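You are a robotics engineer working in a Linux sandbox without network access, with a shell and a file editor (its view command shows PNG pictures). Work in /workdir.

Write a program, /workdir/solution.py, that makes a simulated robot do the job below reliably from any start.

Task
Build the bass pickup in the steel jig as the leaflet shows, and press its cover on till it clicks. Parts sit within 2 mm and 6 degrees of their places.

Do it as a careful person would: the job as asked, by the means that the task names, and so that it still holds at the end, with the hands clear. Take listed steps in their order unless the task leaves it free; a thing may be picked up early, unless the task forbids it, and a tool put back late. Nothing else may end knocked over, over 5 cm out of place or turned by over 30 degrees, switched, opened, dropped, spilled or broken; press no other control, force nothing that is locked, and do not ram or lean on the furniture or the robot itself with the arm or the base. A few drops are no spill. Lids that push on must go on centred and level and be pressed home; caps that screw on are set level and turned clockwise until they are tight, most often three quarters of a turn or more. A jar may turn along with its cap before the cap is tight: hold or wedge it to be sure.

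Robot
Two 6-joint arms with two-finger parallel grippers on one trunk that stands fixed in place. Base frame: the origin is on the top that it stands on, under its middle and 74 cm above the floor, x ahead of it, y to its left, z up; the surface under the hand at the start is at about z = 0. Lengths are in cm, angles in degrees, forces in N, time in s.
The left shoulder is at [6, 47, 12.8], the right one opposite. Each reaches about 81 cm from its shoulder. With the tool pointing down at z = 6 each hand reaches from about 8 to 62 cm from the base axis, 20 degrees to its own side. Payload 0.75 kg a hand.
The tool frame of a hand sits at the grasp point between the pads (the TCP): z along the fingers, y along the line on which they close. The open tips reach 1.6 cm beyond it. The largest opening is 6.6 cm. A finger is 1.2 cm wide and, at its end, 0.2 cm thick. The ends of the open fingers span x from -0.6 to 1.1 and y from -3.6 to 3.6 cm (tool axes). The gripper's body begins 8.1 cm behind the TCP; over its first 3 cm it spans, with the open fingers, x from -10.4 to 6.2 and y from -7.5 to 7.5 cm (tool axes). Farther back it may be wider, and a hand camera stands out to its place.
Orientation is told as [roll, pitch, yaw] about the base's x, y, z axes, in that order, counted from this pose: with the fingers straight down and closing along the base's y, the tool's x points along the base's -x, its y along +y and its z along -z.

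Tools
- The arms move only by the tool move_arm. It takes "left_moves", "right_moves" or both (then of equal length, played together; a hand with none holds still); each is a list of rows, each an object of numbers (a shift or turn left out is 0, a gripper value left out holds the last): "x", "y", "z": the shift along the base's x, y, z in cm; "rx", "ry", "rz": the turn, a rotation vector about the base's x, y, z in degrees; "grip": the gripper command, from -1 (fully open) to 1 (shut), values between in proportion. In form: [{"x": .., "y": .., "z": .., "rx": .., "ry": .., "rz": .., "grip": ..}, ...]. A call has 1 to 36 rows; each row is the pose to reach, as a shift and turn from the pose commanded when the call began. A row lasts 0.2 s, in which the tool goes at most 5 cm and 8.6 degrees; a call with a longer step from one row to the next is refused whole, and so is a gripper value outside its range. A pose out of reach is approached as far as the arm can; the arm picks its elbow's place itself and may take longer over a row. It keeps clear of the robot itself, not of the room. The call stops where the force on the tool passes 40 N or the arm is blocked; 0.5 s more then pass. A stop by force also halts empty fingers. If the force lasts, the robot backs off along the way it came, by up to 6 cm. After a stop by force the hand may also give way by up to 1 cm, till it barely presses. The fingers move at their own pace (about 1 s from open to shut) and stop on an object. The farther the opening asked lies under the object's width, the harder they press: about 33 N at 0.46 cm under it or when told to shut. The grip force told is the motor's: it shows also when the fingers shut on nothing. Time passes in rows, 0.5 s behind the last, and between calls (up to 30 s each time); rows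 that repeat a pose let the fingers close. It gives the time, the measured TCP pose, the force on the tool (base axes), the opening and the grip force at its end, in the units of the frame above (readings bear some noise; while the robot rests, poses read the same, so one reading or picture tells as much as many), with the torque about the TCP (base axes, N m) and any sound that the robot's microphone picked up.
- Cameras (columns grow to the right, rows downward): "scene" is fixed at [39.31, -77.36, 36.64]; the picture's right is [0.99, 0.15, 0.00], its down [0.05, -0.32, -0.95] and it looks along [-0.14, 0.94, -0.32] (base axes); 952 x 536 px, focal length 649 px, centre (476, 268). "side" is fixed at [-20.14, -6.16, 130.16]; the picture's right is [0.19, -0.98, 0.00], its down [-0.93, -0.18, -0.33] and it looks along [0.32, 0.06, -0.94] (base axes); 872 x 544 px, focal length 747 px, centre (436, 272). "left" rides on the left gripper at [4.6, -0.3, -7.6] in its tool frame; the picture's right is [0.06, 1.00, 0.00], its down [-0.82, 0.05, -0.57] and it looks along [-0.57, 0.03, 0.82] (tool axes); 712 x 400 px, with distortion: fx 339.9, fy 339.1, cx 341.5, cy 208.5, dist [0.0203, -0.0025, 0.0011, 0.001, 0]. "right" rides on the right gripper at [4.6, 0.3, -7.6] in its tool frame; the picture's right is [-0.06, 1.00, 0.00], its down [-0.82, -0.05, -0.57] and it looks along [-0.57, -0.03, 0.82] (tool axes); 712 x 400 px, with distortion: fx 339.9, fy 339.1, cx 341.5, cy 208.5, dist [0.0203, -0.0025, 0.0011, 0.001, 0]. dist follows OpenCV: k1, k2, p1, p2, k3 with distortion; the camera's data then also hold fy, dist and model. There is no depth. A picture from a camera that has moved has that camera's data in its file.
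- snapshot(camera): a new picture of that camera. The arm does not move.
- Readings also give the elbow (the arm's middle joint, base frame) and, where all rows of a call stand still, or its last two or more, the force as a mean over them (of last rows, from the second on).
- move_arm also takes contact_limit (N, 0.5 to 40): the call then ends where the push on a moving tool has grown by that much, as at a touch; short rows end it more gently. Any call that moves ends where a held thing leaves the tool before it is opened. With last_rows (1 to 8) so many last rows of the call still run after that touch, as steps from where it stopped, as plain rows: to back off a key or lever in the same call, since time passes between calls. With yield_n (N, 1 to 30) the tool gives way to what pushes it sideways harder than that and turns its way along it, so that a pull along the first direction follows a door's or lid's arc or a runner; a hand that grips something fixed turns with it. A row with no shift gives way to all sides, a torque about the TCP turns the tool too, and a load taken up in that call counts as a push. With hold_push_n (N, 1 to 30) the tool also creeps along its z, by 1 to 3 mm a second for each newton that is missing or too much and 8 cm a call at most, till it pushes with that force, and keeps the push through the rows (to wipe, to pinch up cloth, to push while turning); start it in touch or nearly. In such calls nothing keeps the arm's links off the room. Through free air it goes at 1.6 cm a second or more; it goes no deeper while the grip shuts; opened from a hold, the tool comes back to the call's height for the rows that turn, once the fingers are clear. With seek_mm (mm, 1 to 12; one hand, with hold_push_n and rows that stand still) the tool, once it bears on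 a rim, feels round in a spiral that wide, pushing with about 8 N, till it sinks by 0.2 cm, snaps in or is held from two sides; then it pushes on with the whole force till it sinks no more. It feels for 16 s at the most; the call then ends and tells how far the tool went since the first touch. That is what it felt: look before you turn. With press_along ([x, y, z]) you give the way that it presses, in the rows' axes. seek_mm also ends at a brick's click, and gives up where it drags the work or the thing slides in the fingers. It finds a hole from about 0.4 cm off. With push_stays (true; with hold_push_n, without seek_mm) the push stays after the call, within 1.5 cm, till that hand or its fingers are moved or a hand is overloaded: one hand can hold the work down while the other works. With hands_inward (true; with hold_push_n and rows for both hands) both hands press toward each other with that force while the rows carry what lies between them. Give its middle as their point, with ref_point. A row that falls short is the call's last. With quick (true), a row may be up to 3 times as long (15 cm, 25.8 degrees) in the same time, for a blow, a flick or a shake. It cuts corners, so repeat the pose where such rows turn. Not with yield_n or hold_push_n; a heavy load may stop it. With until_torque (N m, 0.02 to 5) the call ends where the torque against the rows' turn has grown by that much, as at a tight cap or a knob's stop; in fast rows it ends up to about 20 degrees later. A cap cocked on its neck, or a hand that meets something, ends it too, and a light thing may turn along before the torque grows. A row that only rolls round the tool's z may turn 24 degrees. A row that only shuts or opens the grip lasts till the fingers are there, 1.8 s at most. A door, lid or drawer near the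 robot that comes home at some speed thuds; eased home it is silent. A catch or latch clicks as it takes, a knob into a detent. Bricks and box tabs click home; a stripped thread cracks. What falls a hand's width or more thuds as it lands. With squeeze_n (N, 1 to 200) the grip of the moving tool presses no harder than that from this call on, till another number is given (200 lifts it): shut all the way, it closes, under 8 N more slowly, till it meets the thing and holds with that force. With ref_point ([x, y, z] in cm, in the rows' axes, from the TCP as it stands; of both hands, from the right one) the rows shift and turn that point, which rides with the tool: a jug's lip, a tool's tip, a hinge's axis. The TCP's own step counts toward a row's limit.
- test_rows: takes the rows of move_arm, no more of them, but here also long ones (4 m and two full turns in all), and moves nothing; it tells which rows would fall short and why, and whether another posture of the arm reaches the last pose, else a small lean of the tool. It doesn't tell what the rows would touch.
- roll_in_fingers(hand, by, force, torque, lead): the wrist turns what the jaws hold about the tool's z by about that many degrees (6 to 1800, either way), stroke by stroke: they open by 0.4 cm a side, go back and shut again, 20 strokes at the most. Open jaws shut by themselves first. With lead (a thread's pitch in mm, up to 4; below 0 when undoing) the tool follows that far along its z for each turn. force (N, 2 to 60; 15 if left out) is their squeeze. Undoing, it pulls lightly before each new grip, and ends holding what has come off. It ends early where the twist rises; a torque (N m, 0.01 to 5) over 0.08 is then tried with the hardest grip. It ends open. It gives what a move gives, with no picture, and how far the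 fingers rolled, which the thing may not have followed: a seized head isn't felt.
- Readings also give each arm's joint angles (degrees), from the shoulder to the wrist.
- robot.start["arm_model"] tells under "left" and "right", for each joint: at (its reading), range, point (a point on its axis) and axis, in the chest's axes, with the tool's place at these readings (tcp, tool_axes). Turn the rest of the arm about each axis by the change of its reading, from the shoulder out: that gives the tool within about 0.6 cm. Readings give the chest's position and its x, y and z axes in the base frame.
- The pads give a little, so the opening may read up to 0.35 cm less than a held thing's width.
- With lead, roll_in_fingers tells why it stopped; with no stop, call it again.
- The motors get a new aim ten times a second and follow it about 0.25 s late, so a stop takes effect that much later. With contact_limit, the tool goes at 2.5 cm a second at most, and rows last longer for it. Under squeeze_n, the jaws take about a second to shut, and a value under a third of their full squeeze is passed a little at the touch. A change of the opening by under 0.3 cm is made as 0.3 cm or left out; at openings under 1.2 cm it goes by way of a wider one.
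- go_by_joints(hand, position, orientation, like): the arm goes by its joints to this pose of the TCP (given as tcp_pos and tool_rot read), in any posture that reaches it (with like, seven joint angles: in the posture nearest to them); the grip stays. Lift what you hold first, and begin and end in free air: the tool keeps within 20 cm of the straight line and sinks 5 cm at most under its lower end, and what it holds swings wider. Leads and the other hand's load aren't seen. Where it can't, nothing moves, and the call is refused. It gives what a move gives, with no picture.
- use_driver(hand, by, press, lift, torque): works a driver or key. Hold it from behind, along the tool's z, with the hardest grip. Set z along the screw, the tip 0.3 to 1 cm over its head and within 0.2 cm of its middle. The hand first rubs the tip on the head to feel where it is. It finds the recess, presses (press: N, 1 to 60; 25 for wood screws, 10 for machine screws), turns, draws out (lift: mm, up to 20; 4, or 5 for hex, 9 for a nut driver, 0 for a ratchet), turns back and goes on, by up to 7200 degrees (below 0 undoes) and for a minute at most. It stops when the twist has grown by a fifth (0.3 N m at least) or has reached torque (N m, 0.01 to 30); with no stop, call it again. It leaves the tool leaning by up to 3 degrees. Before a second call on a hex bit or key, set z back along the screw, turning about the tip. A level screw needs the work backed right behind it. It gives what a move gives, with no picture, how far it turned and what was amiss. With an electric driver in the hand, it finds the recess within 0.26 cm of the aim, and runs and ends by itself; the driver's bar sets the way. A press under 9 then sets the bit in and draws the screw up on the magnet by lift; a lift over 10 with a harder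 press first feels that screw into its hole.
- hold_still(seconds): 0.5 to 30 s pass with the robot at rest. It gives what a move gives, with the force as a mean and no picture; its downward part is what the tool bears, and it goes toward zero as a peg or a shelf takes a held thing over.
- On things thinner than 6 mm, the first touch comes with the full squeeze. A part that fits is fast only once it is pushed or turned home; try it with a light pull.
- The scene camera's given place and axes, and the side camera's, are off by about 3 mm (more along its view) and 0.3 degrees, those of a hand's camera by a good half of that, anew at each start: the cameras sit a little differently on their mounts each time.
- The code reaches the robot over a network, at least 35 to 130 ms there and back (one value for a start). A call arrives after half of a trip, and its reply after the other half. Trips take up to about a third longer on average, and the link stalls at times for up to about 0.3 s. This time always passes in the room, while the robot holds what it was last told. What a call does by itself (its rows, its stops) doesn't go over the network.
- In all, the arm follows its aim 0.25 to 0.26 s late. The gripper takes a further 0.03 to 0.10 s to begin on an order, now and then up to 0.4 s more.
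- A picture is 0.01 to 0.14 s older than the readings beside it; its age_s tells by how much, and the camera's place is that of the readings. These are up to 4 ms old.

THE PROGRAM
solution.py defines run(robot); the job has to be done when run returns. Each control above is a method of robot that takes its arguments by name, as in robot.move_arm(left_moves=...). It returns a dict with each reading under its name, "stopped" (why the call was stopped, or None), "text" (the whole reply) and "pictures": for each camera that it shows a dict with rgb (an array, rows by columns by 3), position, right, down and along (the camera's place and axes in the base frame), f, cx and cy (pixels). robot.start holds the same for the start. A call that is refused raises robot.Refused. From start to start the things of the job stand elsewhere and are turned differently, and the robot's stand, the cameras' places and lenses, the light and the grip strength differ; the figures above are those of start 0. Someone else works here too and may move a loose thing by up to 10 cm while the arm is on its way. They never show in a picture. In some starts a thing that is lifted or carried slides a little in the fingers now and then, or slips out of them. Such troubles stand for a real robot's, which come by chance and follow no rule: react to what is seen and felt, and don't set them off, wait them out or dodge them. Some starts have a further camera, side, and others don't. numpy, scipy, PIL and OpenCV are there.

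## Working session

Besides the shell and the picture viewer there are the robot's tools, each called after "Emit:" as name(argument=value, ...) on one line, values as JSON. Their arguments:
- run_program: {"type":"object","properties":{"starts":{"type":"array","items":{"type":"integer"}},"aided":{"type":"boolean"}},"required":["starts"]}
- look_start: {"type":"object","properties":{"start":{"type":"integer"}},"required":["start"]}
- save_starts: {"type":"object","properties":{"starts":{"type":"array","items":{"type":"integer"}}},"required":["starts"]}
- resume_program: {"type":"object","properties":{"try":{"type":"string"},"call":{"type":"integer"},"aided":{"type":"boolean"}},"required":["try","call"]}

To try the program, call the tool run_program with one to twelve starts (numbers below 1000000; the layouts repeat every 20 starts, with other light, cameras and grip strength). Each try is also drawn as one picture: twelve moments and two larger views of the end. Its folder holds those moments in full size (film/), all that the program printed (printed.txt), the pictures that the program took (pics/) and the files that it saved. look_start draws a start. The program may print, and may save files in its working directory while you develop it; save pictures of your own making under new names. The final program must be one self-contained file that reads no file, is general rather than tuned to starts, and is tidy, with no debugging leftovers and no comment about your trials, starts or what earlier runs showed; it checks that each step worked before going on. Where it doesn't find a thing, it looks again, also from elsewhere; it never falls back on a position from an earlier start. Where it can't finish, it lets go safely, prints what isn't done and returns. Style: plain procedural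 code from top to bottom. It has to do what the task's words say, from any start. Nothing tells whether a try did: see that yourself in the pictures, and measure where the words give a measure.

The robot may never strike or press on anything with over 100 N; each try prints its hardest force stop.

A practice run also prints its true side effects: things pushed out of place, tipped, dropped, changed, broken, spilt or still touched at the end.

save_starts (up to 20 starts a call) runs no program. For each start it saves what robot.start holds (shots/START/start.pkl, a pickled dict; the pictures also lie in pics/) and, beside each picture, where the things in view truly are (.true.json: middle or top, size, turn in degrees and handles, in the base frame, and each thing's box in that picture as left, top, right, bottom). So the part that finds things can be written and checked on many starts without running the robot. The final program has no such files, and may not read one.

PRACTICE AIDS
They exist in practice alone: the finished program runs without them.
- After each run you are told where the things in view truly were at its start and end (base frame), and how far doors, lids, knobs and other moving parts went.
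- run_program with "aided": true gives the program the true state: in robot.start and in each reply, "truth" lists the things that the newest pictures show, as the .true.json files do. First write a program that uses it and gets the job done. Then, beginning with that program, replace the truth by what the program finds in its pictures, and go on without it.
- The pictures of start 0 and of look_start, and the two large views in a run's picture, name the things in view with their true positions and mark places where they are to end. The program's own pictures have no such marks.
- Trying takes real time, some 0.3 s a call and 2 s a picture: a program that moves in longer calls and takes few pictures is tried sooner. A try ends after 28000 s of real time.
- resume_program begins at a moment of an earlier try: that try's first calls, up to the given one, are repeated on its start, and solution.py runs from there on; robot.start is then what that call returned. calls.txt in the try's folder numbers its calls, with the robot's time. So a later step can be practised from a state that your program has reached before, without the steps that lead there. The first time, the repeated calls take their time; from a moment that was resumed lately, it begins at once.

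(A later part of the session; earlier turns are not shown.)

```bash
cd /workdir; cat parts/p7_build.py
```

```text
# ---------------------------------------------------------------- taking and putting down

def outline(kind, pose):
    return apply(pose, block_corners(np.array(block(0, 0, SIZE[kind][0] / 2, SIZE[kind][1] / 2, 0, SIZE[kind][2]))))


def holds(hand, kind):
    return -0.45 < read_opening(hand) - SIZE[kind][1] < 0.3


def turned_about(pose, pivot, axis, angles):
    return pose @ shift(*pivot) @ turn(axis, np.array(angles)) @ shift(*-np.array(pivot))


def see_again(view, thing):
    """Finds a loose thing again in a close view. Returns how far it is from where it was taken to be."""
    kind, camera, before = thing["kind"], camera_pose(view), middle_of(thing)
    expected = invert(camera) @ thing["pose"]
    if "pole" in kind:
        matches = [match for seen, match in spot_poles(view, thing["pose"][2, 3])
                   if seen == kind and np.linalg.norm((match["pose"] - expected)[:3, 3]) < 1.6]
    else:
        top, lean = (0, 0, SIZE[kind][2]), 0.02 if kind == "bar" else 0.1
        poses = turned_about(expected, top, 0, (0, -15, 15, -30, 30) if kind == "coil" else (0,))
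        match = locate(view, MODELS[kind], poses, [0.5, 0.5, 0.35, lean, lean, 0.08], int(300 / expected[2, 3]), 2 * len(poses), top)
        matches = [match] if match["share"] > 0.55 and match["count"] > 0.3 * len(MODELS[kind]["edges"]) else []
    if not matches:
        return np.inf
    update(thing, camera @ matches[0]["pose"], spread_of(view, kind, matches[0]))
    return np.linalg.norm(middle_of(thing) - before)


def rest_on_level(thing):
    """A pole's height is hard to see, but it rests either on the table or on a board."""
    height, spread = thing["pose"][2, 3], thing["spread"]
    if "pole" in thing["kind"] and height < BOARD + 0.6:
        gain = spread[:3, 2] / (spread[2, 2] + 0.1 ** 2)
        thing["pose"] = thing["pose"] @ shift(*gain * ((BOARD if height > BOARD / 2 else 0) - height))


def approach(thing, seat):
    """Goes to a thing and looks at it from closer and closer. Returns the hand, grasp and opening for it."""
    kept, sure = None, False
    for _ in range(7):
        hand, grasp, opening = plan_grasp(thing, seat, kept)
        tool = thing["pose"] @ grasp
        near = kept and kept[0] == hand and np.linalg.norm(to_twist(invert(kept[1]) @ tool) * [1, 1, 1, 5, 5, 5]) < 2.5
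        if near and sure:
            return hand, grasp, opening
        cramped = room_at_foot(hand, joints_for(hand, tool[None]), WIDEST)[0] < 1
        if near:
            glide(hand, thing["pose"] @ shift(z=1.8) @ grasp, opening if cramped else max(opening, 3.4))
        else:
            take_turn(hand)
            if cramped:
                set_opening(hand, opening)
            travel(hand, shift(z=6) @ tool, opening if cramped else WIDEST)
        view = look(hand)
        change = see_again(view, thing)
        if change > 2:
            break
        if near:
            rest_on_level(thing)
        else:
            notice([view], skip=thing)
        kept, sure = (hand, tool), near and change < 0.4
    forget(thing)
    arms[hand]["refused"].append(read_joints(hand))
    look_for_lost(part_of(thing["kind"]), middle_of(thing))
    raise Trouble("the %s is not where it was" % thing["kind"])


def pick_up(thing, seat):
    """Takes a thing. What is held is noted as the hand, the kind of part and the tool's pose in its frame."""
    kind = thing["kind"]
    hand, grasp, opening = approach(thing, seat)
    set_opening(hand, opening, 2)
    glide(hand, thing["pose"] @ shift(z=0.7) @ grasp)
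    dip(hand, thing["pose"] @ grasp)
    settle(hand, thing["pose"] @ grasp, PINCH, 0.12, 0.12, 3)
    reached = turn(2, np.degrees(np.arctan2(grasp[0, 1], grasp[1, 1]))) @ invert(thing["pose"]) @ tool_now(hand)
    spot, _, height = apply(reached, [PINCH])[0]
    forget(thing)
    state["held"] = hand, kind, viewpoint(spot, 0, height, np.degrees(np.arcsin(reached[2, 0]))) @ shift(*-PINCH)
    set_opening(hand, 0)
    if not holds(hand, kind):
        raise Trouble("the fingers missed the %s" % kind)


def let_go(gap):
    hand, kind, _ = state.pop("held")
    set_opening(hand, min(max(SIZE[kind][1], read_opening(hand)) + gap, WIDEST))
    tool = tool_now(hand)
    glide(hand, tool @ shift(z=-3.5) if kind == "upright coil" else shift(z=3.5) @ tool)


def put_down(later=None):
    """Sets what is held on a clear patch of the table, where it can be taken with a later hand and grasp."""
    hand, kind, grasp = state["held"]
    grasp = shift(z=max(0.15 - apply(grasp, gripper_points(SIZE[kind][1])[0])[:, 2].min(), 0)) @ grasp
    place = clear_place(hand, kind, grasp, later)
    travel(hand, shift(z=1.2) @ place @ grasp, load=outline(kind, invert(grasp)))
    glide(hand, shift(z=-0.05) @ place @ grasp, pace=0.35)
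    settle(hand, place @ grasp, invert(grasp)[:3, 3], 0.3, 0.12)
    if not holds(hand, kind):
        raise Trouble("the %s slipped out of the fingers" % kind)
    let_go(0.8)
    state["things"].append({"kind": kind, "pose": place, "spread": np.diag([0.4, 0.4, 0.1, 0.02, 0.02, 0.1]) ** 2, "merit": 1})


def stand_up():
    """Stands a pole that was taken lying. If the hand could not lean far enough for that, lays it where it can."""
    hand, kind, grasp = state["held"]
    if tilt(grasp @ TOOL_DOWN) > STANDING_PITCH - 6:
        state["held"] = hand, "pole", shift(z=0.9) @ turn(1, -90) @ shift(z=-0.475) @ grasp
        put_down()
    else:
        put_down((hand, grasp_pose(kind, 0, 0, STANDING_PITCH, 0)))


def tip_over():
    """Sets a coil that was taken on its edge down at a slant, so that it falls flat."""
    hand, kind, grasp = state["held"]
    state["held"] = hand, kind, shift(y=-SIZE[kind][2] / 2) @ turn(0, -45) @ shift(y=-SIZE[kind][1] / 2) @ grasp
    put_down()
    state["things"][-1]["kind"] = part_of(kind)


def choose(kind, seat):
    """The surest loose part of this kind that a hand can take, if any. One that lies on the jig has to go first."""
    things = [thing for thing in loose(kind) if "astray" in thing] or loose(kind)
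    for thing in sorted(things, key=lambda thing: (thing["kind"] != kind, -thing["merit"])):
        try:
            plan_grasp(thing, seat)
            return thing
        except Trouble as trouble:
            print(trouble)
            for other in state["things"]:
                if kind not in other["kind"] and np.linalg.norm(middle_of(other) - middle_of(thing)) < 6:
                    forget(other)
    return None


# ---------------------------------------------------------------- seeing the work

PLAY = shift(*grid([-0.12, 0, 0.12], [-0.12, 0, 0.12]))


def moved_model(shape, pose):
    edges = shape["edges"]
    corners = [apply(pose, block_corners(box)) for box in shape["blocks"]]
    return model([np.c_[apply(pose, edges[:, :3]), edges[:, 3:6] @ pose[:3, :3].T, edges[:, 6:]]],
                 [[*points.min(0), *points.max(0)] for points in corners])


def work_model(names):
    """The edges of the jig or of built parts in the frame of the work, hidden by all that stands there."""
    shapes = {step: moved_model(MODELS[step[0]], seat_of(*step)) for step in state["built"]}
    shapes["jig"] = moved_model(MODELS["jig"], invert(state["offset"]))
    edges = np.vstack([shapes[name]["edges"] for name in names])
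    return model([edges[edges[:, 2] > 1.95]], np.vstack([shape["blocks"] for shape in shapes.values()]), PLAY)


def is_clear(match):
    return match["count"] > 20 and match["share"] > 0.5


def note_offset(change, share=1.0):
    """Notes that the base plate sits a little differently in the jig than was thought."""
    pose = state["offset"] @ from_twist(to_twist(change) * share)
    state["offset"] = shift(*np.clip(pose[:2, 3], -0.17, 0.17)) @ turn(2, np.clip(heading(pose), -2, 2))


def see_work(view, kind, seat, held=None):
    """The work's pose in the camera's frame, going by the part that bears a seat. The seat's own part is left out."""
    expected, built = invert(camera_pose(view)) @ work_pose(), state["built"]
    view = without(view, [outline(kind, expected @ seat if held is None else held)], 5)
    shape, doubt = work_model(["jig"] + built), np.array([0.2, 0.2, 0.1, 0.006, 0.006, 0.01])
    whole = track(view, shape, [expected], doubt, 14)
    if not is_clear(whole):
        whole = max(whole, locate(view, shape, [expected], 3 * doubt, 44), key=merit)
    if whole["share"] < 0.35 or whole["count"] < 15:
        raise Trouble("the work in the jig cannot be made out")
    if not built:
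        return whole["pose"]
    shape, doubt = work_model(built), [0.1, 0.1, 0.02, 0.002, 0.002, 0.012]
    parts = unslipped(view, shape, fit(view, shape, whole["pose"], doubt, reaches=(3, 2, 2)), doubt)
    if not is_clear(parts):
        return whole["pose"]
    jig = fit(view, work_model(["jig"]), whole["pose"], doubt)
    if is_clear(jig):
        note_offset(invert(jig["pose"]) @ parts["pose"], 0.5)
    bearers = [("coil", int(seat[1, 3] < 0))] if kind == "pole" else [step for step in built if step[0] != "bar"]
    bearer = fit(view, work_model(bearers), parts["pose"], [0.04, 0.04, 0.01, 0.001, 0.001, 0.006], reaches=(3, 2, 2))
    return (bearer if is_clear(bearer) else parts)["pose"]


def screened(view, kind, seat):
    """The view with its camera's pose in the frame of the work, and with the blocks there that hide edges."""
    return dict(view, screen=(invert(see_work(view, kind, seat)), work_model(["jig"])["blocks"]))


def see_seated(view, kind, seat):
    """The pose of a part at or near its seat, in the seat's frame, or None if it does not show there."""
    view, top = screened(view, kind, seat), (0, 0, SIZE[kind][2])
    expected = invert(view["screen"][0]) @ seat
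    level = fit(view, MODELS[kind], expected, [0.08, 0.08, 0.03, 0.005, 0.005, 0.015], top)
    match = track(view, MODELS[kind], [expected], [0.3, 0.3, 0.3, 0.06, 0.06, 0.06], 20, top)
    if merit(level) > 0.9 * merit(match):
        match = level
    return invert(expected) @ match["pose"] if match["share"] > 0.55 else None


def see_astray(views, kind, seats):
    """The pose in the work's frame of a part on the jig that is not yet built in, fitted to several views at once."""
    cameras, top = [view["screen"][0] for view in views], (0, 0, SIZE[kind][2])
    guesses = seats + [camera @ shift(*step * unit(match["pose"][:3, 3])) @ match["pose"]
                       for view, camera in zip(views, cameras) for level in (1, 2.5) for match in spot_parts(view, kind, level)
                       for step in np.arange(-1.5, 1.6, 0.5)]
    built = [apply(seat_of(*step), [top]) for step in state["built"] if step[0] == kind]
    others = [(view, invert(camera) @ cameras[0]) for view, camera in zip(views, cameras)][1:]
    fits = [fit(views[0], MODELS[kind], invert(cameras[0]) @ guess, [0.4, 0.4, 0.4, 0.15, 0.15, 0.1], top, others=others)
            for guess in guesses if over_jig((work_pose() @ guess)[:3, 3], 2.5)]
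    for match in sorted(fits, key=lambda match: -merit(match)):
        pose = cameras[0] @ match["pose"]
        coloured = [colour_shares(view, kind, invert(camera) @ pose)[0] for view, camera in zip(views, cameras)]
        if match["share"] > 0.6 and match["count"] > 0.28 * len(views) * len(MODELS[kind]["edges"]) \
                and np.median(coloured) > 0.6 and all(np.linalg.norm(apply(pose, [top]) - other) > 0.8 for other in built):
            return pose
    return None


def sits_well(kind, error):
    """Whether every end of a part is close to where it belongs."""
    ends = np.array([[x, y, 2] for x, y in ((1, 0), (-1, 0), (0, 1), (0, -1))]) * SIZE[kind] / 2
    miss = apply(error, ends) - ends
    sideways, upward = {"coil": (0.3, 0.42), "cover": (0.3, 0.55)}.get(kind, (0.2, 0.22))
    return abs(miss[:, :2]).max() < sideways and miss[:, 2].max() < upward


def holds_pole(view, seat):
    """Whether a hole in a coil shows the end of a pole with a dark gap all round it. None if it is hidden."""
    pose = see_work(view, "pole", seat) @ seat
    rings = [(1.8, 0.12), (1.8, 0.28), (1.4, 0.85)] + [(1.7, radius) for radius in np.arange(0.4, 0.7, 0.04)]
    pixels = project(view, apply(pose, np.array([edge_circle(0, 0, *ring, 24)[:, :3] for ring in rings])))
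    free = is_free(view, pixels).all(0)
    if free.mean() < 0.7:
        return None
    light = cv2.remap(view["image"], pixels[:, free].astype(np.float32), None, cv2.INTER_LINEAR).mean(2)
    end, coil, gap = np.percentile(light[:2], 30), np.median(light[2]), np.sort(light[3:].min(0))[-2]
    return bool(end > 0.85 * coil and gap < max(1.2 * coil, (coil + end) / 2))


def note_built(kind, number, error):
    if kind == "plate":
        note_offset(error)
    state["built"].append((kind, number))


def review_poles():
    """Looks down on the work and, where two views agree, corrects the list of built poles."""
    doubted = [("pole", number) for number in range(NEEDED["pole"])]
    for aside in (-2, 2):
        views = look_at(state["jig"][0], state["jig"][1] + aside, 11)
        doubted = [step for step in doubted for view in views
                   if holds_pole(view, seat_of(*step)) == (step not in state["built"])]
        if not doubted:
            return
    state["built"] = [step for step in STEPS if (step in state["built"]) != (step in doubted)]


def look_over_jig(kind):
    """Looks for a part that has come to lie on the jig. It counts as built if it sits well, and else as loose."""
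    if kind == "pole":
        return review_poles()
    seats = {number: seat_of(kind, number) for number in range(NEEDED[kind]) if (kind, number) not in state["built"]}
    views = [screened(view, kind, seats[min(seats)]) for aside, liked in ((-4, 25), (4, 25), (0, -5))
             for view in look_at(state["jig"][0], state["jig"][1] + aside, 14, liked)]
    if not views:
        raise Trouble("neither camera can get over the jig")
    pose = see_astray(views, kind, list(seats.values()))
    if pose is None and kind == "coil":
        kind, seats = "upright coil", {}
        pose = see_astray(views, kind, [])
    if pose is None:
        return
    pose = pose if pose[0, 0] > 0 else pose @ HALF_TURN
    for number, seat in seats.items():
        if sits_well(kind, invert(seat) @ pose):
            return note_built(kind, number, invert(seat) @ pose)
    thing = {"kind": kind, "pose": work_pose() @ pose, "spread": np.diag([0.1] * 3 + [0.03] * 3) ** 2, "merit": 1, "astray": True}
    for twin in loose(kind):
        if covers(thing, middle_of(twin), 0.3):
            forget(twin)
    state["things"].append(thing)


def look_for_lost(kind, place):
    if over_jig(place, 7):
        look_over_jig(kind)
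    look_about(place)


# ---------------------------------------------------------------- building

# The heights over its seat at which a part has to pass something closely.
RIMS = {"plate": [0.25], "bar": [0.38], "coil": [0.75], "pole": [1.4], "cover": [2.2, 0.9]}
STEPS = [(kind, number) for kind in ("plate", "bar", "coil", "pole", "cover") for number in range(NEEDED[kind])]


def see_pole_top(view, trust=1.0):
    """The fit of the held pole's top, and how far that has moved between the fingers. Trust favours no move."""
    hand, _, grasp = state["held"]
    expected, view = invert(grasp @ camera_mount(hand)), dict(view, free=np.ones_like(view["free"]))
    fits = [fit(view, POLE_TOP, expected @ step, [0.04, 0.02, 0.01, 0.002, 0.002, 0.002], (0, 0, 1.8), (2, 2))
            for step in shift(np.arange(-0.48, 0.49, 0.06))]
    moves = np.array([(invert(expected) @ match["pose"])[0, 3] for match in fits])
    best = np.argmax(np.where(abs(moves) < 0.08, trust, 1) * [merit(match) for match in fits])
    return fits[best], moves[best]


def see_held(view, leeway):
    """Measures anew how the held part sits in the fingers. A pole whose top moved beyond the leeway has pivoted."""
    hand, kind, grasp = state["held"]
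    pinch, mount = apply(grasp, [PINCH])[0], camera_mount(hand)
    expected = invert(grasp @ mount)
    if kind == "pole":
        match, moved = see_pole_top(view)
        if abs(moved) > leeway:
            pitches = np.degrees(np.arcsin(np.clip(moved / (1.8 - pinch[2]), -0.6, 0.6))) * np.array([0.7, 1, 1.35])
            slid = fit(view, HELD_POLE, match["pose"], [0.04, 0.02, 0.04, 0.005, 0.01, 0.005], pinch)
            pivoted = max((fit(view, HELD_POLE, pose, [0.03, 0.02, 0.04, 0.005, 0.08, 0.005], pinch)
                           for pose in turned_about(expected, pinch, 1, pitches)), key=merit)
            match = slid if merit(slid) > 1.15 * merit(pivoted) else pivoted
    else:
        match = track(view, MODELS[kind], turned_about(expected, pinch, 1, (0, -7, 7, -14, 14)),
                      [0.25, 0.05, 0.15, 0.05, 0.06, 0.03], 20, pinch)
    if match["share"] < 0.45:
        raise Trouble("the %s cannot be made out in the fingers" % kind)
    state["held"] = hand, kind, invert(mount @ match["pose"])


def take_aim(seat, leeway=None):
    """Looks at the held part and its seat. Returns the seat's pose and the part's miss, sideways and upward.

    A pole is measured anew only if a leeway is given. Otherwise its miss is endless if it has moved in the fingers.
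    """
    hand, kind, _ = state["held"]
    view = look(hand)
    if not holds(hand, kind):
        raise Trouble("the %s slipped out of the fingers" % kind)
    if kind != "pole" or leeway:
        see_held(view, leeway)
    part = invert(state["held"][2] @ camera_mount(hand))
    aim = see_work(view, kind, seat, part) @ seat
    miss = to_twist(invert(aim) @ part)
    sideways = np.hypot(*miss[:2]) + abs(miss[5]) * max(SIZE[kind][0] - 1, 0) / 2
    if kind == "pole" and not leeway and abs(see_pole_top(view, 1.25)[1]) > 0.08:
        sideways = np.inf
    return camera_pose(view) @ aim, sideways, miss[2]


def release_height(seat):
    """How far over its seat the held part is when the opening fingers just have room."""
    _, kind, grasp = state["held"]
    lifts = np.arange(0, 1.1, 0.04)
    free = room_around(shift(z=lifts) @ work_pose() @ seat @ grasp, SIZE[kind][1] + GAP_TO_LET_GO) > 0.1
    if not free.any() or lifts[np.argmax(free)] > RIMS[kind][-1] + 0.15:
        raise Trouble("the %s is held so that the fingers have no room" % kind)
    return lifts[np.argmax(free)]


def first_stop(seat):
    """The tool's pose for a first look: over the seat or, for a pole, with the jig's bright steel behind it."""
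    hand, kind, grasp = state["held"]
    part = shift(z=RIMS[kind][0] + 1.2) @ seat
    if kind == "pole":
        middle, eye = part[:3, 3] + [0, 0, 0.9], (part @ grasp @ camera_mount(hand))[:3, 3]
        behind = eye + (middle - eye) * (eye[2] - 2) / (eye[2] - middle[2])
        aside = shift(y=np.sign(seat[1, 3]) * 3.5 - behind[1]) @ part
        if reachable(joints_for(hand, work_pose() @ aside @ grasp)):
            part = aside
    return work_pose() @ part @ grasp


def line_up(seat, rim, leeway):
    """Brings the held part to hover over a rim, by what the camera shows. Returns the seat's pose if that works."""
    hand, kind, _ = state["held"]
    aim, sideways, height = take_aim(seat, leeway)
    for step in range(3):
        grasp = state["held"][2]
        hover = shift(z=rim + 0.45) @ aim @ grasp
        if sideways > 0.5:
            glide(hand, shift(z=0.6) @ hover)
        if sideways > 0.5 or height > rim + 0.65:
            dip(hand, hover, 0.3 * (rim == RIMS[kind][0]))
        else:
            settle(hand, hover, invert(grasp)[:3, 3], 0.06, 0.22)
        aim, sideways, height = take_aim(seat)
        if sideways < 0.13 + 0.03 * step:
            return aim
        if sideways == np.inf:
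            break
    glide(hand, shift(z=0.5) @ tool_now(hand))
    return None


def lower(seat, aim, rim, depth):
    """Lowers the held part to a height over its seat. Returns the seat's pose unless it catches on the rim."""
    hand, kind, grasp = state["held"]
    dip(hand, shift(z=depth) @ aim @ grasp)
    tries, play = (2, 0.14) if kind == "pole" else (4, 0.35)
    for step in range(tries + 1):
        aim, sideways, height = take_aim(seat)
        grasp = state["held"][2]
        inside = height < min(rim - 0.27, depth + 0.4) and sideways < 0.22
        would_drop = depth > rim - 0.45 and height < rim + 0.1 and sideways < 0.08 + 0.015 * min(step, 2)
        if inside or would_drop:
            return aim
        if step == tries or sideways > play:
            break
        if kind != "pole" and sideways > 0.08:
            settle(hand, shift(z=height) @ aim @ grasp, invert(grasp)[:3, 3], 0.04, 1, 1)
        if height > depth + 0.2 and (kind == "pole" or sideways < 0.08 or height > rim + 0.1):
            glide(hand, shift(z=depth - height) @ tool_now(hand), pace=0.3, learn=0)
    glide(hand, shift(z=max(rim + 1.0 - height, 0.3)) @ tool_now(hand), pace=0.6)
    return None


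def pass_rim(seat, rim):
    """Lowers the held part past a rim, and a pole on down its hole. Lifts it and aims anew where it catches."""
    hand, kind, _ = state["held"]
    for attempt in range(5):
        if attempt and kind == "pole":
            glide(hand, first_stop(seat))
        aim = line_up(seat, rim, 0.05 if attempt else 0.2)
        lift = release_height(seat)
        if aim is not None:
            aim = lower(seat, aim, rim, max(lift, rim - 0.55))
        if aim is not None and kind == "pole" and lift < rim - 0.7:
            aim = lower(seat, aim, rim, lift)
        if aim is not None:
            return
    raise Trouble("the %s does not go into its seat" % kind)


def insert(seat):
    """Carries the held part to its seat, lowers it in and lets go."""
    hand, kind, grasp = state["held"]
    seat = seat @ plan_placing(hand, kind, grasp, work_pose() @ seat)[1]
    travel(hand, first_stop(seat), load=outline(kind, invert(grasp)))
    for rim in RIMS[kind]:
        pass_rim(seat, rim)
    let_go(GAP_TO_LET_GO)


def inspect(kind, number):
    """Checks the part that was just let go. In doubt, the jig is looked over from several sides."""
    hand, seat = state["working"], seat_of(kind, number)
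    set_opening(hand, WIDEST)
    view = look(hand)
    error = (np.eye(4) if holds_pole(view, seat) else None) if kind == "pole" else see_seated(view, kind, seat)
    if error is not None and sits_well(kind, error):
        note_built(kind, number, error)
    if (kind, number) not in state["built"] or (kind == "pole" and not missing(kind)):
        look_over_jig(kind)
    if (kind, number) not in state["built"]:
        raise Trouble("the %s does not sit in its seat" % kind)


def free_hand():
    """After some trouble: puts down what is still held, or looks for what was lost."""
    if "held" in state:
        hand, kind, _ = state["held"]
        if holds(hand, kind):
            put_down()
        else:
            place = tool_now(hand)[:3, 3]
            let_go(GAP_TO_TAKE)
            look_for_lost(part_of(kind), place)


def steps_left():
    return [step for step in STEPS if step not in state["built"]]


def fit_part(kind, number):
    """Takes a loose part of this kind and puts it in its seat, or first where it is better to take.

    Returns whether there was such a part.
    """
    seat = work_pose() @ seat_of(kind, number)
    thing = choose(kind, seat)
    if thing is None:
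        return False
    pick_up(thing, seat)
    ways = ways_to_hold(kind, seat)
    if thing["kind"] == "lying pole":
        stand_up()
    elif thing["kind"] == "upright coil":
        tip_over()
    elif plan_placing(*state["held"], seat)[0] > min(placing for _, placing in ways.values()) + DETOUR + 1:
        hand, spot, pitch = min(ways, key=lambda way: sum(ways[way]))
        put_down((hand, grasp_pose(kind, 0, spot, pitch, 0)))
    else:
        insert(seat_of(kind, number))
        inspect(kind, number)
    return True


def look_again(kind, attempt):
    """Starts afresh on the parts of a kind: first on the jig, then all over the table."""
    state["things"] = [thing for thing in state["things"] if kind not in thing["kind"]]
    look_over_jig(kind)
    if missing(kind) and not loose(kind):
        search(kind, attempt)


def build():
    """Fits the parts in their order, and goes on after troubles for as long as the work gains ground."""
    most, rounds, searches = 0, 0, 0
    while rounds < 14:
        try:
            free_hand()
            if not steps_left():
                return
            kind, number = steps_left()[0]
            if not fit_part(kind, number):
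                searches += 1
                if searches > 3:
                    return
                look_again(kind, searches)
        except Trouble as trouble:
            print(trouble)
        rounds += 1
        if len(state["built"]) > most:
            most, rounds, searches = len(state["built"]), 0, 0


def press_cover():
    """Presses on the middle of the cover with the shut fingertips. Returns whether it clicked."""
    seat = work_pose() @ seat_of("cover", 0)
    spin, pitch = grid([0, 180, 90, 270], [0, -8, 8, -16, 16, -24, 24])
    presses = shift(z=SIZE["cover"][2]) @ turn(2, spin) @ turn(1, pitch) @ TOOL_DOWN @ shift(*-PINCH)
    tools = seat @ presses
    cost = (pitch / 12) ** 2 + 0.5 * (spin % 180 > 0) + crowding_cost(room_around(shift(z=1) @ tools, 0))
    costs = {hand: cost + posture_cost(hand, tools) + 0.4 * (hand != state["working"]) for hand in SIDE}
    hand = min(costs, key=lambda hand: costs[hand].min())
    best = costs[hand].argmin()
    take_turn(hand)
    for force in (22, 26, 30):
        travel(hand, shift(z=3) @ tools[best], WIDEST)
        view = look(hand)
        cover = track(view, MODELS["cover"], [invert(camera_pose(view)) @ seat], [0.3, 0.3, 0.3, 0.03, 0.03, 0.03], 20)
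        set_opening(hand, 0)
        glide(hand, shift(z=0.1) @ camera_pose(view) @ cover["pose"] @ presses[best], pace=0.6)
        state["reply"] = state["robot"].move_arm(**{hand + "_moves": [{"z": 0}] * 20}, hold_push_n=force)
        sound = str(state["reply"].get("heard"))
        back_off(hand)
        if "snap" in sound or "click" in sound:
            return True
    return False


def withdraw():
    """Leaves the hands empty and clear of the work."""
    for _ in range(4):
        try:
            free_hand()
            park(state["working"])
            return
        except Trouble as trouble:
            print(trouble)


def run(robot):
    wake(robot)
    try:
        survey()
        build()
        if not steps_left() and press_cover():
            state["clicked"] = True
    except Trouble as trouble:
        print(trouble)
    withdraw()
    if state.get("clicked"):
        print("The pickup is built and its cover has clicked home.")
    else:
        print("Not done:", *("%s %d," % (kind, number + 1) for kind, number in steps_left()), "pressing the cover home.")
```

```bash
cd /workdir; cat parts/p1_geometry.py parts/p2_motion.py
```

```text
"""Builds the bass pickup in its jig: base plate, two bars, two coils, eight poles, cover.

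Lengths are in cm. A pose is a 4 x 4 matrix. A part's frame sits in the middle of its
underside, with x along its length and z up.
"""
import cv2
import numpy as np
from scipy.spatial.transform import Rotation

SIDE = {"left": 1, "right": -1}
TOOL_DOWN = np.diag([-1.0, 1.0, -1.0, 1.0])
UPPER_ARM, FOREARM, HAND, ELBOW_SET = 30.594, 30.0, 20.0, 11.31

state = {}
arms = {}


class Trouble(Exception):
    """A step did not go as planned."""


# ---------------------------------------------------------------- poses

def turn(axis, degrees):
    """Poses turned about axis 0, 1 or 2."""
    angle = np.radians(degrees)
    pose = np.tile(np.eye(4), np.shape(angle) + (1, 1))
    i, j = (axis + 1) % 3, (axis + 2) % 3
    pose[..., i, i] = pose[..., j, j] = np.cos(angle)
    pose[..., j, i] = np.sin(angle)
    pose[..., i, j] = -np.sin(angle)
    return pose


def shift(x=0.0, y=0.0, z=0.0):
    offset = np.stack(np.broadcast_arrays(x, y, z), -1)
    pose = np.tile(np.eye(4), offset.shape[:-1] + (1, 1))
    pose[..., :3, 3] = offset
    return pose


def invert(pose):
    return np.linalg.inv(pose)


def apply(pose, points):
    return np.asarray(points) @ np.swapaxes(pose[..., :3, :3], -1, -2) + pose[..., None, :3, 3]


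def from_twist(twist):
    """The pose for a shift and a rotation vector (radians)."""
    pose = shift(*twist[:3])
    pose[:3, :3] = cv2.Rodrigues(np.array(twist[3:], float))[0]
    return pose


def to_twist(pose):
    return np.concatenate([pose[..., :3, 3], Rotation.from_matrix(pose[..., :3, :3]).as_rotvec()], -1)


def heading(pose):
    return np.degrees(np.arctan2(pose[1, 0], pose[0, 0]))


def tilt(pose):
    return np.degrees(np.arccos(np.clip(pose[..., 2, 2], -1, 1)))


def unit(vector):
    return vector / (np.linalg.norm(vector, axis=-1, keepdims=True) + 1e-12)


def grid(*axes):
    return [a.ravel() for a in np.meshgrid(*axes, indexing="ij")]


# ---------------------------------------------------------------- arm model

def shoulder(hand):
    return shift(6, 47 * SIDE[hand], 12.8)


def forward(hand, q):
    """The tool pose that six joint angles give on an ideal arm."""
    q, sign = np.moveaxis(q, -1, 0), -SIDE[hand]
    return (shoulder(hand) @ turn(2, sign * q[0]) @ turn(1, q[1] + ELBOW_SET) @ shift(z=UPPER_ARM)
            @ turn(1, q[2] - ELBOW_SET) @ shift(z=FOREARM) @ turn(2, sign * q[3]) @ turn(1, q[4])
            @ turn(2, sign * q[5]) @ shift(z=HAND))


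def backward(hand, tool):
    """The joint angles of an ideal arm for a tool pose."""
    x, y, z = np.moveaxis(tool[..., :3, 3] - HAND * tool[..., :3, 2] - shoulder(hand)[:3, 3], -1, 0)
    bend = np.arccos(np.clip((x * x + y * y + z * z - UPPER_ARM ** 2 - FOREARM ** 2)
                             / (2 * UPPER_ARM * FOREARM), -1, 1))
    lean = np.arctan2(np.hypot(x, y), z) - np.arctan2(FOREARM * np.sin(bend), UPPER_ARM + FOREARM * np.cos(bend))
    waist, lean, bend = np.degrees([np.arctan2(y, x), lean, bend])
    wrist = turn(1, -lean - bend) @ turn(2, -waist) @ tool
    roll, spin = np.degrees([np.arctan2(wrist[..., 1, 2], wrist[..., 0, 2]),
                             np.arctan2(wrist[..., 2, 1], -wrist[..., 2, 0])])
    sign = -SIDE[hand]
    return np.stack([sign * waist, lean - ELBOW_SET, bend + ELBOW_SET, sign * roll, tilt(wrist), sign * spin], -1)


def weight_load(q):
    """How hard the arm's own weight loads the shoulder and the elbow (about 1 at work)."""
    elbow = np.sin(np.radians(q[..., 1] + q[..., 2]))
    return np.stack([0.92 * np.sin(np.radians(q[..., 1] + ELBOW_SET)) + 0.6 * elbow, elbow], -1)


# What is unknown about each arm, with its likely size: six joint offsets and the bending of
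# two joints (degrees), then the twists of the arm's foot and of its camera.
ARM_DOUBT = np.array([2, 1, 1, 3, 2, 4, 0.5, 0.5,
                      0.15, 0.15, 0.15, 0.002, 0.002, 0.002,
                      0.2, 0.2, 0.35, 0.004, 0.004, 0.004])


def joint_error(q, errors):
    error = errors[:6] + np.zeros_like(q)
    error[..., 1:3] += errors[6:8] * (weight_load(q) - 1)
    return error


def foot_error(hand, errors):
    return shoulder(hand) @ from_twist(errors[8:14]) @ invert(shoulder(hand))


def tool_pose(hand, q, errors=None):
    """Where the tool truly is when the joints read q."""
    errors = arms[hand]["errors"] if errors is None else errors
    return foot_error(hand, errors) @ forward(hand, q + joint_error(q, errors))


def joints_for(hand, tool):
    """What the joints read when the tool truly is at this pose."""
    errors = arms[hand]["errors"]
    q = backward(hand, invert(foot_error(hand, errors)) @ tool)
    return q - joint_error(q - errors[:6], errors)


def camera_mount(hand, errors=None):
    errors = arms[hand]["errors"] if errors is None else errors
    return arms[hand]["mount"] @ from_twist(errors[14:])


def camera_pose(view):
    return tool_pose(view["hand"], view["q"]) @ camera_mount(view["hand"])


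def jig_pose(place=None):
    x, y, yaw = state["jig"] if place is None else place
    return shift(x, y) @ turn(2, yaw)


def sighting_misses(values):
    """How far each sighting is, in its own doubt, from what a guess of the jig's place and the arms' errors gives."""
    misses = []
    for hand, errors in zip(SIDE, values[3:].reshape(2, -1)):
        to_camera = invert(camera_mount(hand, errors))
        for seen, weight in arms[hand]["finger sightings"]:
            misses.append(weight @ to_twist(invert(seen) @ to_camera))
        if arms[hand]["jig sightings"]:
            q, seen, weight = (np.array(column) for column in zip(*arms[hand]["jig sightings"]))
            expected = to_camera @ invert(tool_pose(hand, q, errors)) @ jig_pose(values[:3])
            misses.append((weight @ to_twist(invert(seen) @ expected)[..., None])[..., 0])
    return np.vstack(misses)


def calibrate():
    """Updates the jig's place and the errors of both arms, trusting a sighting the less the worse it fits."""
    values = np.concatenate([state["jig"]] + [arms[hand]["errors"] for hand in SIDE])
    scale = np.concatenate([[30, 30, 100], ARM_DOUBT, ARM_DOUBT])
    for _ in range(2):
        misses = sighting_misses(values).ravel()
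        slope = np.array([sighting_misses(values + step).ravel() - misses for step in np.diag(scale * 1e-5)]) / 1e-5
        astray, step = np.append([0, 0, 0], values[3:]) / scale, np.zeros(len(values))
        for _ in range(6):
            trust = np.repeat((1 + np.square(misses - step @ slope).reshape(-1, 6).sum(1) / 40) ** -0.5, 6)
            step = np.linalg.solve(slope * trust @ slope.T + np.eye(len(values)), slope * trust @ misses + astray)
        values = values - scale * step
    state["jig"] = values[:3]
    for hand, errors in zip(SIDE, values[3:].reshape(2, -1)):
        arms[hand]["errors"] = errors


# ---------------------------------------------------------------- motion

WIDEST = 6.6
SHOULDER = 1
JOINT_LOW = np.array([-65, -90, 24, -150, 12, -172])
JOINT_HIGH = np.array([76.4, 66, 170, 150, 123, 172])
FARTHEST_LOW, FARTHEST_HIGH = JOINT_LOW - 4, JOINT_HIGH + [0.4, 2, 4, 4, 2, 2]


def read_pose(hand):
    reply = state["reply"]
    pose = shift(*reply[hand + "_tcp_pos"])
    pose[:3, :3] = Rotation.from_euler("xyz", reply[hand + "_tool_rot"], degrees=True).as_matrix()
    return pose @ TOOL_DOWN


def read_joints(hand):
    return backward(hand, read_pose(hand))


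def read_opening(hand):
    return state["reply"][hand + "_gripper_width"]


def tool_now(hand):
    return tool_pose(hand, read_joints(hand))


def slack(q):
    """The command lead that just bears the arm's weight, and the further lead that friction takes up."""
    load = weight_load(q)[0]
    return np.array([0, -0.95 * load, -0.4, 0, 0, 0]), np.array([0.03, 0.45 + 0.5 * abs(load), 0.12, 0, 0, 0])


def as_row(start, pose):
    step = np.concatenate([pose[:3, 3] - start[:3, 3], np.degrees(to_twist(pose @ invert(start))[3:])])
    return dict(zip(("x", "y", "z", "rx", "ry", "rz"), map(float, step)))


def set_command(hand, q):
    """Commands the arm outright to q, close to where it stands, after which its commanded pose is known."""
    robot, pose = state["robot"], forward(hand, q)
    angles = Rotation.from_matrix((pose @ TOOL_DOWN)[:3, :3]).as_euler("xyz", degrees=True)
    try:
        state["reply"] = robot.go_by_joints(hand=hand, position=pose[:3, 3].tolist(), orientation=angles.tolist())
    except robot.Refused as refusal:
        print(refusal)
    arms[hand].update(command=q, lead=np.zeros(6), way=np.zeros(6))


def back_off(hand):
    """Lifts the hand a little after a call that left its commanded pose unknown."""
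    state["reply"] = state["robot"].move_arm(**{hand + "_moves": [{"z": z} for z in (1.0, 2.5, 4.0, 4.0)]})
    q = np.clip(read_joints(hand), JOINT_LOW, JOINT_HIGH - 1)
    set_command(hand, q + slack(q)[0])


def send(hand, commands, opening=None, **options):
    """Plays joint commands as rows of tool poses."""
    arm, poses = arms[hand], []
    start, last = forward(hand, arm["command"]), arm["command"]
    for command in commands:
        path = forward(hand, np.linspace(last, command, 13))
        step = np.linalg.norm(to_twist(invert(path[:-1]) @ path[1:]).reshape(-1, 2, 3), axis=2)
        count = int(12 * (step / [4.5, 0.125]).max()) + 1
        poses += list(forward(hand, np.linspace(last, command, count + 1)[1:]))
        last = command
    while poses:
        rows = []
        for pose in poses[:36]:
            row = as_row(start, pose)
            if np.linalg.norm([row["rx"], row["ry"], row["rz"]]) > 80:
                break
            rows.append(row if opening is None else dict(row, grip=float(1 - 2 * min(opening, WIDEST) / WIDEST)))
        reply = state["reply"] = state["robot"].move_arm(**{hand + "_moves": rows}, **options)
        start, poses = poses[len(rows) - 1], poses[len(rows):]
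        if reply["stopped"] or "out of reach" in reply["text"] or \
                np.linalg.norm(read_pose(hand)[:3, 3] - start[:3, 3]) > 4:
            arm["refused"].append(read_joints(hand))
            back_off(hand)
            raise Trouble("the %s arm was stopped: %s" % (hand, reply["stopped"] or "it fell short"))
    arm["command"] = last


def follow(hand, path, opening=None, learn=0.5):
    """Moves through joint readings, leading each joint by its sag and friction.

    The move ends with a small shake of the shoulder's command, which lets the joints come to
    rest close to their aim. What they still miss is added to the lead.
    """
    arm, last, commands = arms[hand], read_joints(hand), []
    for q in path:
        arm["way"] = np.where(abs(q - last) > 0.02, np.sign(q - last), arm["way"] * [1, 0, 1, 1, 1, 1])
        sag, friction = slack(q)
        way = arm["way"][1]
        lead = sag + arm["lead"] + arm["way"] * friction + [0, arm["shoulder lead"][way], 0, 0, 0, 0]
        if way and not commands:
            commands.append(last + lead)
        commands.append(q + lead)
        last = q
    rest, shake = commands[-1].copy(), np.array([0, 0.4, 0, 0, 0, 0])
    rest[1] = last[1] + sag[1]
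    commands = commands + commands[-1:] if way else commands[:-1]
    send(hand, commands + [rest - shake, rest + shake, rest], opening)
    miss = learn * np.clip(last - read_joints(hand), -0.5, 0.5)
    arm["lead"] = np.clip(arm["lead"] + miss * [1, 0, 1, 1, 1, 1], -0.8, 0.8)
    if way:
        arm["shoulder lead"][way] = np.clip(arm["shoulder lead"][way] + miss[1], -1, 1)


def reachable(q):
    return np.all((q > FARTHEST_LOW) & (q < FARTHEST_HIGH), -1)


def glide(hand, goal, opening=None, pace=1.5, learn=0.5):
    """Moves the tool along a straight line and slows down toward its end."""
    start = tool_now(hand)
    twist = to_twist(invert(start) @ goal)
    count = int(max(np.linalg.norm(twist[:3]) / pace, np.linalg.norm(twist[3:]) / 0.08)) + 2
    shares = 1 - (1 - np.arange(1, count + 1) / count) ** 1.6
    path = joints_for(hand, np.array([start @ from_twist(twist * share) for share in shares]))
    if not reachable(path[-1]):
        raise Trouble("the %s arm cannot reach there" % hand)
    follow(hand, np.clip(path, FARTHEST_LOW, FARTHEST_HIGH), opening, learn)


def gap(tools, tool, point):
    """How far a point that rides with the tool, and the tool's turn, are from where other poses put them."""
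    return np.concatenate([((tools - tool) @ np.append(point, 1))[..., :3], to_twist(tools @ invert(tool))[..., 3:]], -1)


def joint_step(hand, goal, point, still=()):
    """The turns of all but some still joints that bring a point of the tool to where the goal pose puts it."""
    q, weight = read_joints(hand), np.array([1, 1, 0.6, 2, 2, 4])
    tool, moves = tool_pose(hand, q), np.delete(np.eye(6), still, 0)
    slope = gap(tool_pose(hand, q + 0.01 * moves), tool, point) / 0.01 * weight
    return np.linalg.lstsq(slope.T, gap(goal, tool, point) * weight, rcond=None)[0] @ moves


def creep(hand, step, rows=1, learn=0):
    """Turns the joints by a small step, keeping the lead that they have now."""
    q, arm = read_joints(hand), arms[hand]
    sag, friction = slack(q)
    arm["lead"] = np.clip((arm["command"] - q - sag - arm["way"] * friction) * [1, 0, 1, 1, 1, 1], -0.8, 0.8)
    follow(hand, np.minimum(np.linspace(q, q + step, rows + 1)[1:], FARTHEST_HIGH), learn=learn)


def settle(hand, goal, point, across, upright, tries=2):
    """Creeps until a point that rides with the tool is where the goal pose puts it.

    Small errors are left to the light joints, since the shoulder sticks. Returns the miss.
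    """
    for attempt in range(tries + 1):
        miss = gap(goal, tool_now(hand), point)
        if attempt == tries or (np.hypot(*miss[:2]) + 3 * max(abs(miss[5]) - 0.004, 0) < across
                                and abs(miss[2]) < upright and np.hypot(*miss[3:5]) < 0.025):
            return miss
        step = joint_step(hand, goal, point)
        if abs(step[SHOULDER]) < 0.3:
            step = joint_step(hand, goal, point, [SHOULDER]) * (0.6 if np.linalg.norm(miss[:3]) < 0.12 else 0.8)
        creep(hand, np.clip(step, -3, 3), learn=0.5 if step[SHOULDER] else 0)


def dip(hand, goal, learn=0.0):
    """Lowers the tool straight down to a pose, with each joint led by what it needs while it slides that way."""
    if joints_for(hand, goal)[SHOULDER] < read_joints(hand)[SHOULDER] - 0.15:
        glide(hand, shift(z=0.6) @ goal)
    arm, depth = arms[hand], max(tool_now(hand)[2, 3] - goal[2, 3], 0)
    path = joints_for(hand, shift(z=np.linspace(depth, 0, int(depth / 0.25) + 2)) @ goal)
    if not reachable(path[-1]):
        raise Trouble("the %s arm cannot reach there" % hand)
    sag, friction = slack(path[-1])
    arm["way"] = np.sign(path[-1] - read_joints(hand))
    lead = sag + friction * [arm["way"][0], 1, 1, 0, 0, 0] + arm["dip lead"]
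    send(hand, [*path, path[-1]] + lead)
    arm["dip lead"] = np.clip(arm["dip lead"] + learn * np.clip(path[-1] - read_joints(hand), -0.4, 0.4), -0.8, 0.8)


def set_opening(hand, opening, rows=4, **options):
    send(hand, [arms[hand]["command"]] * rows, opening, **options)


def wake(robot):
    state.clear()
    state.update(robot=robot, reply=robot.start, working="left", things=[], built=[], boards=[], offset=np.eye(4),
                 leaflet=(MAP_X[-1], MAP_Y[0], MAP_Y[-1]))
    for hand in SIDE:
        arms[hand] = {"errors": np.zeros(len(ARM_DOUBT)), "shoulder lead": {-1: -0.2, 0: 0.0, 1: -0.1},
                      "dip lead": np.array([0, -0.14, 0.33, 0.07, -0.21, -0.08]),
                      "mount": invert(read_pose(hand)) @ picture_pose(robot.start["pictures"][hand]),
                      "finger sightings": [], "jig sightings": [], "refused": [], "table tone": np.array([-0.24, -0.2, 4.7])}
    for hand in SIDE:
        q = read_joints(hand)
        set_command(hand, q + slack(q)[0])
```

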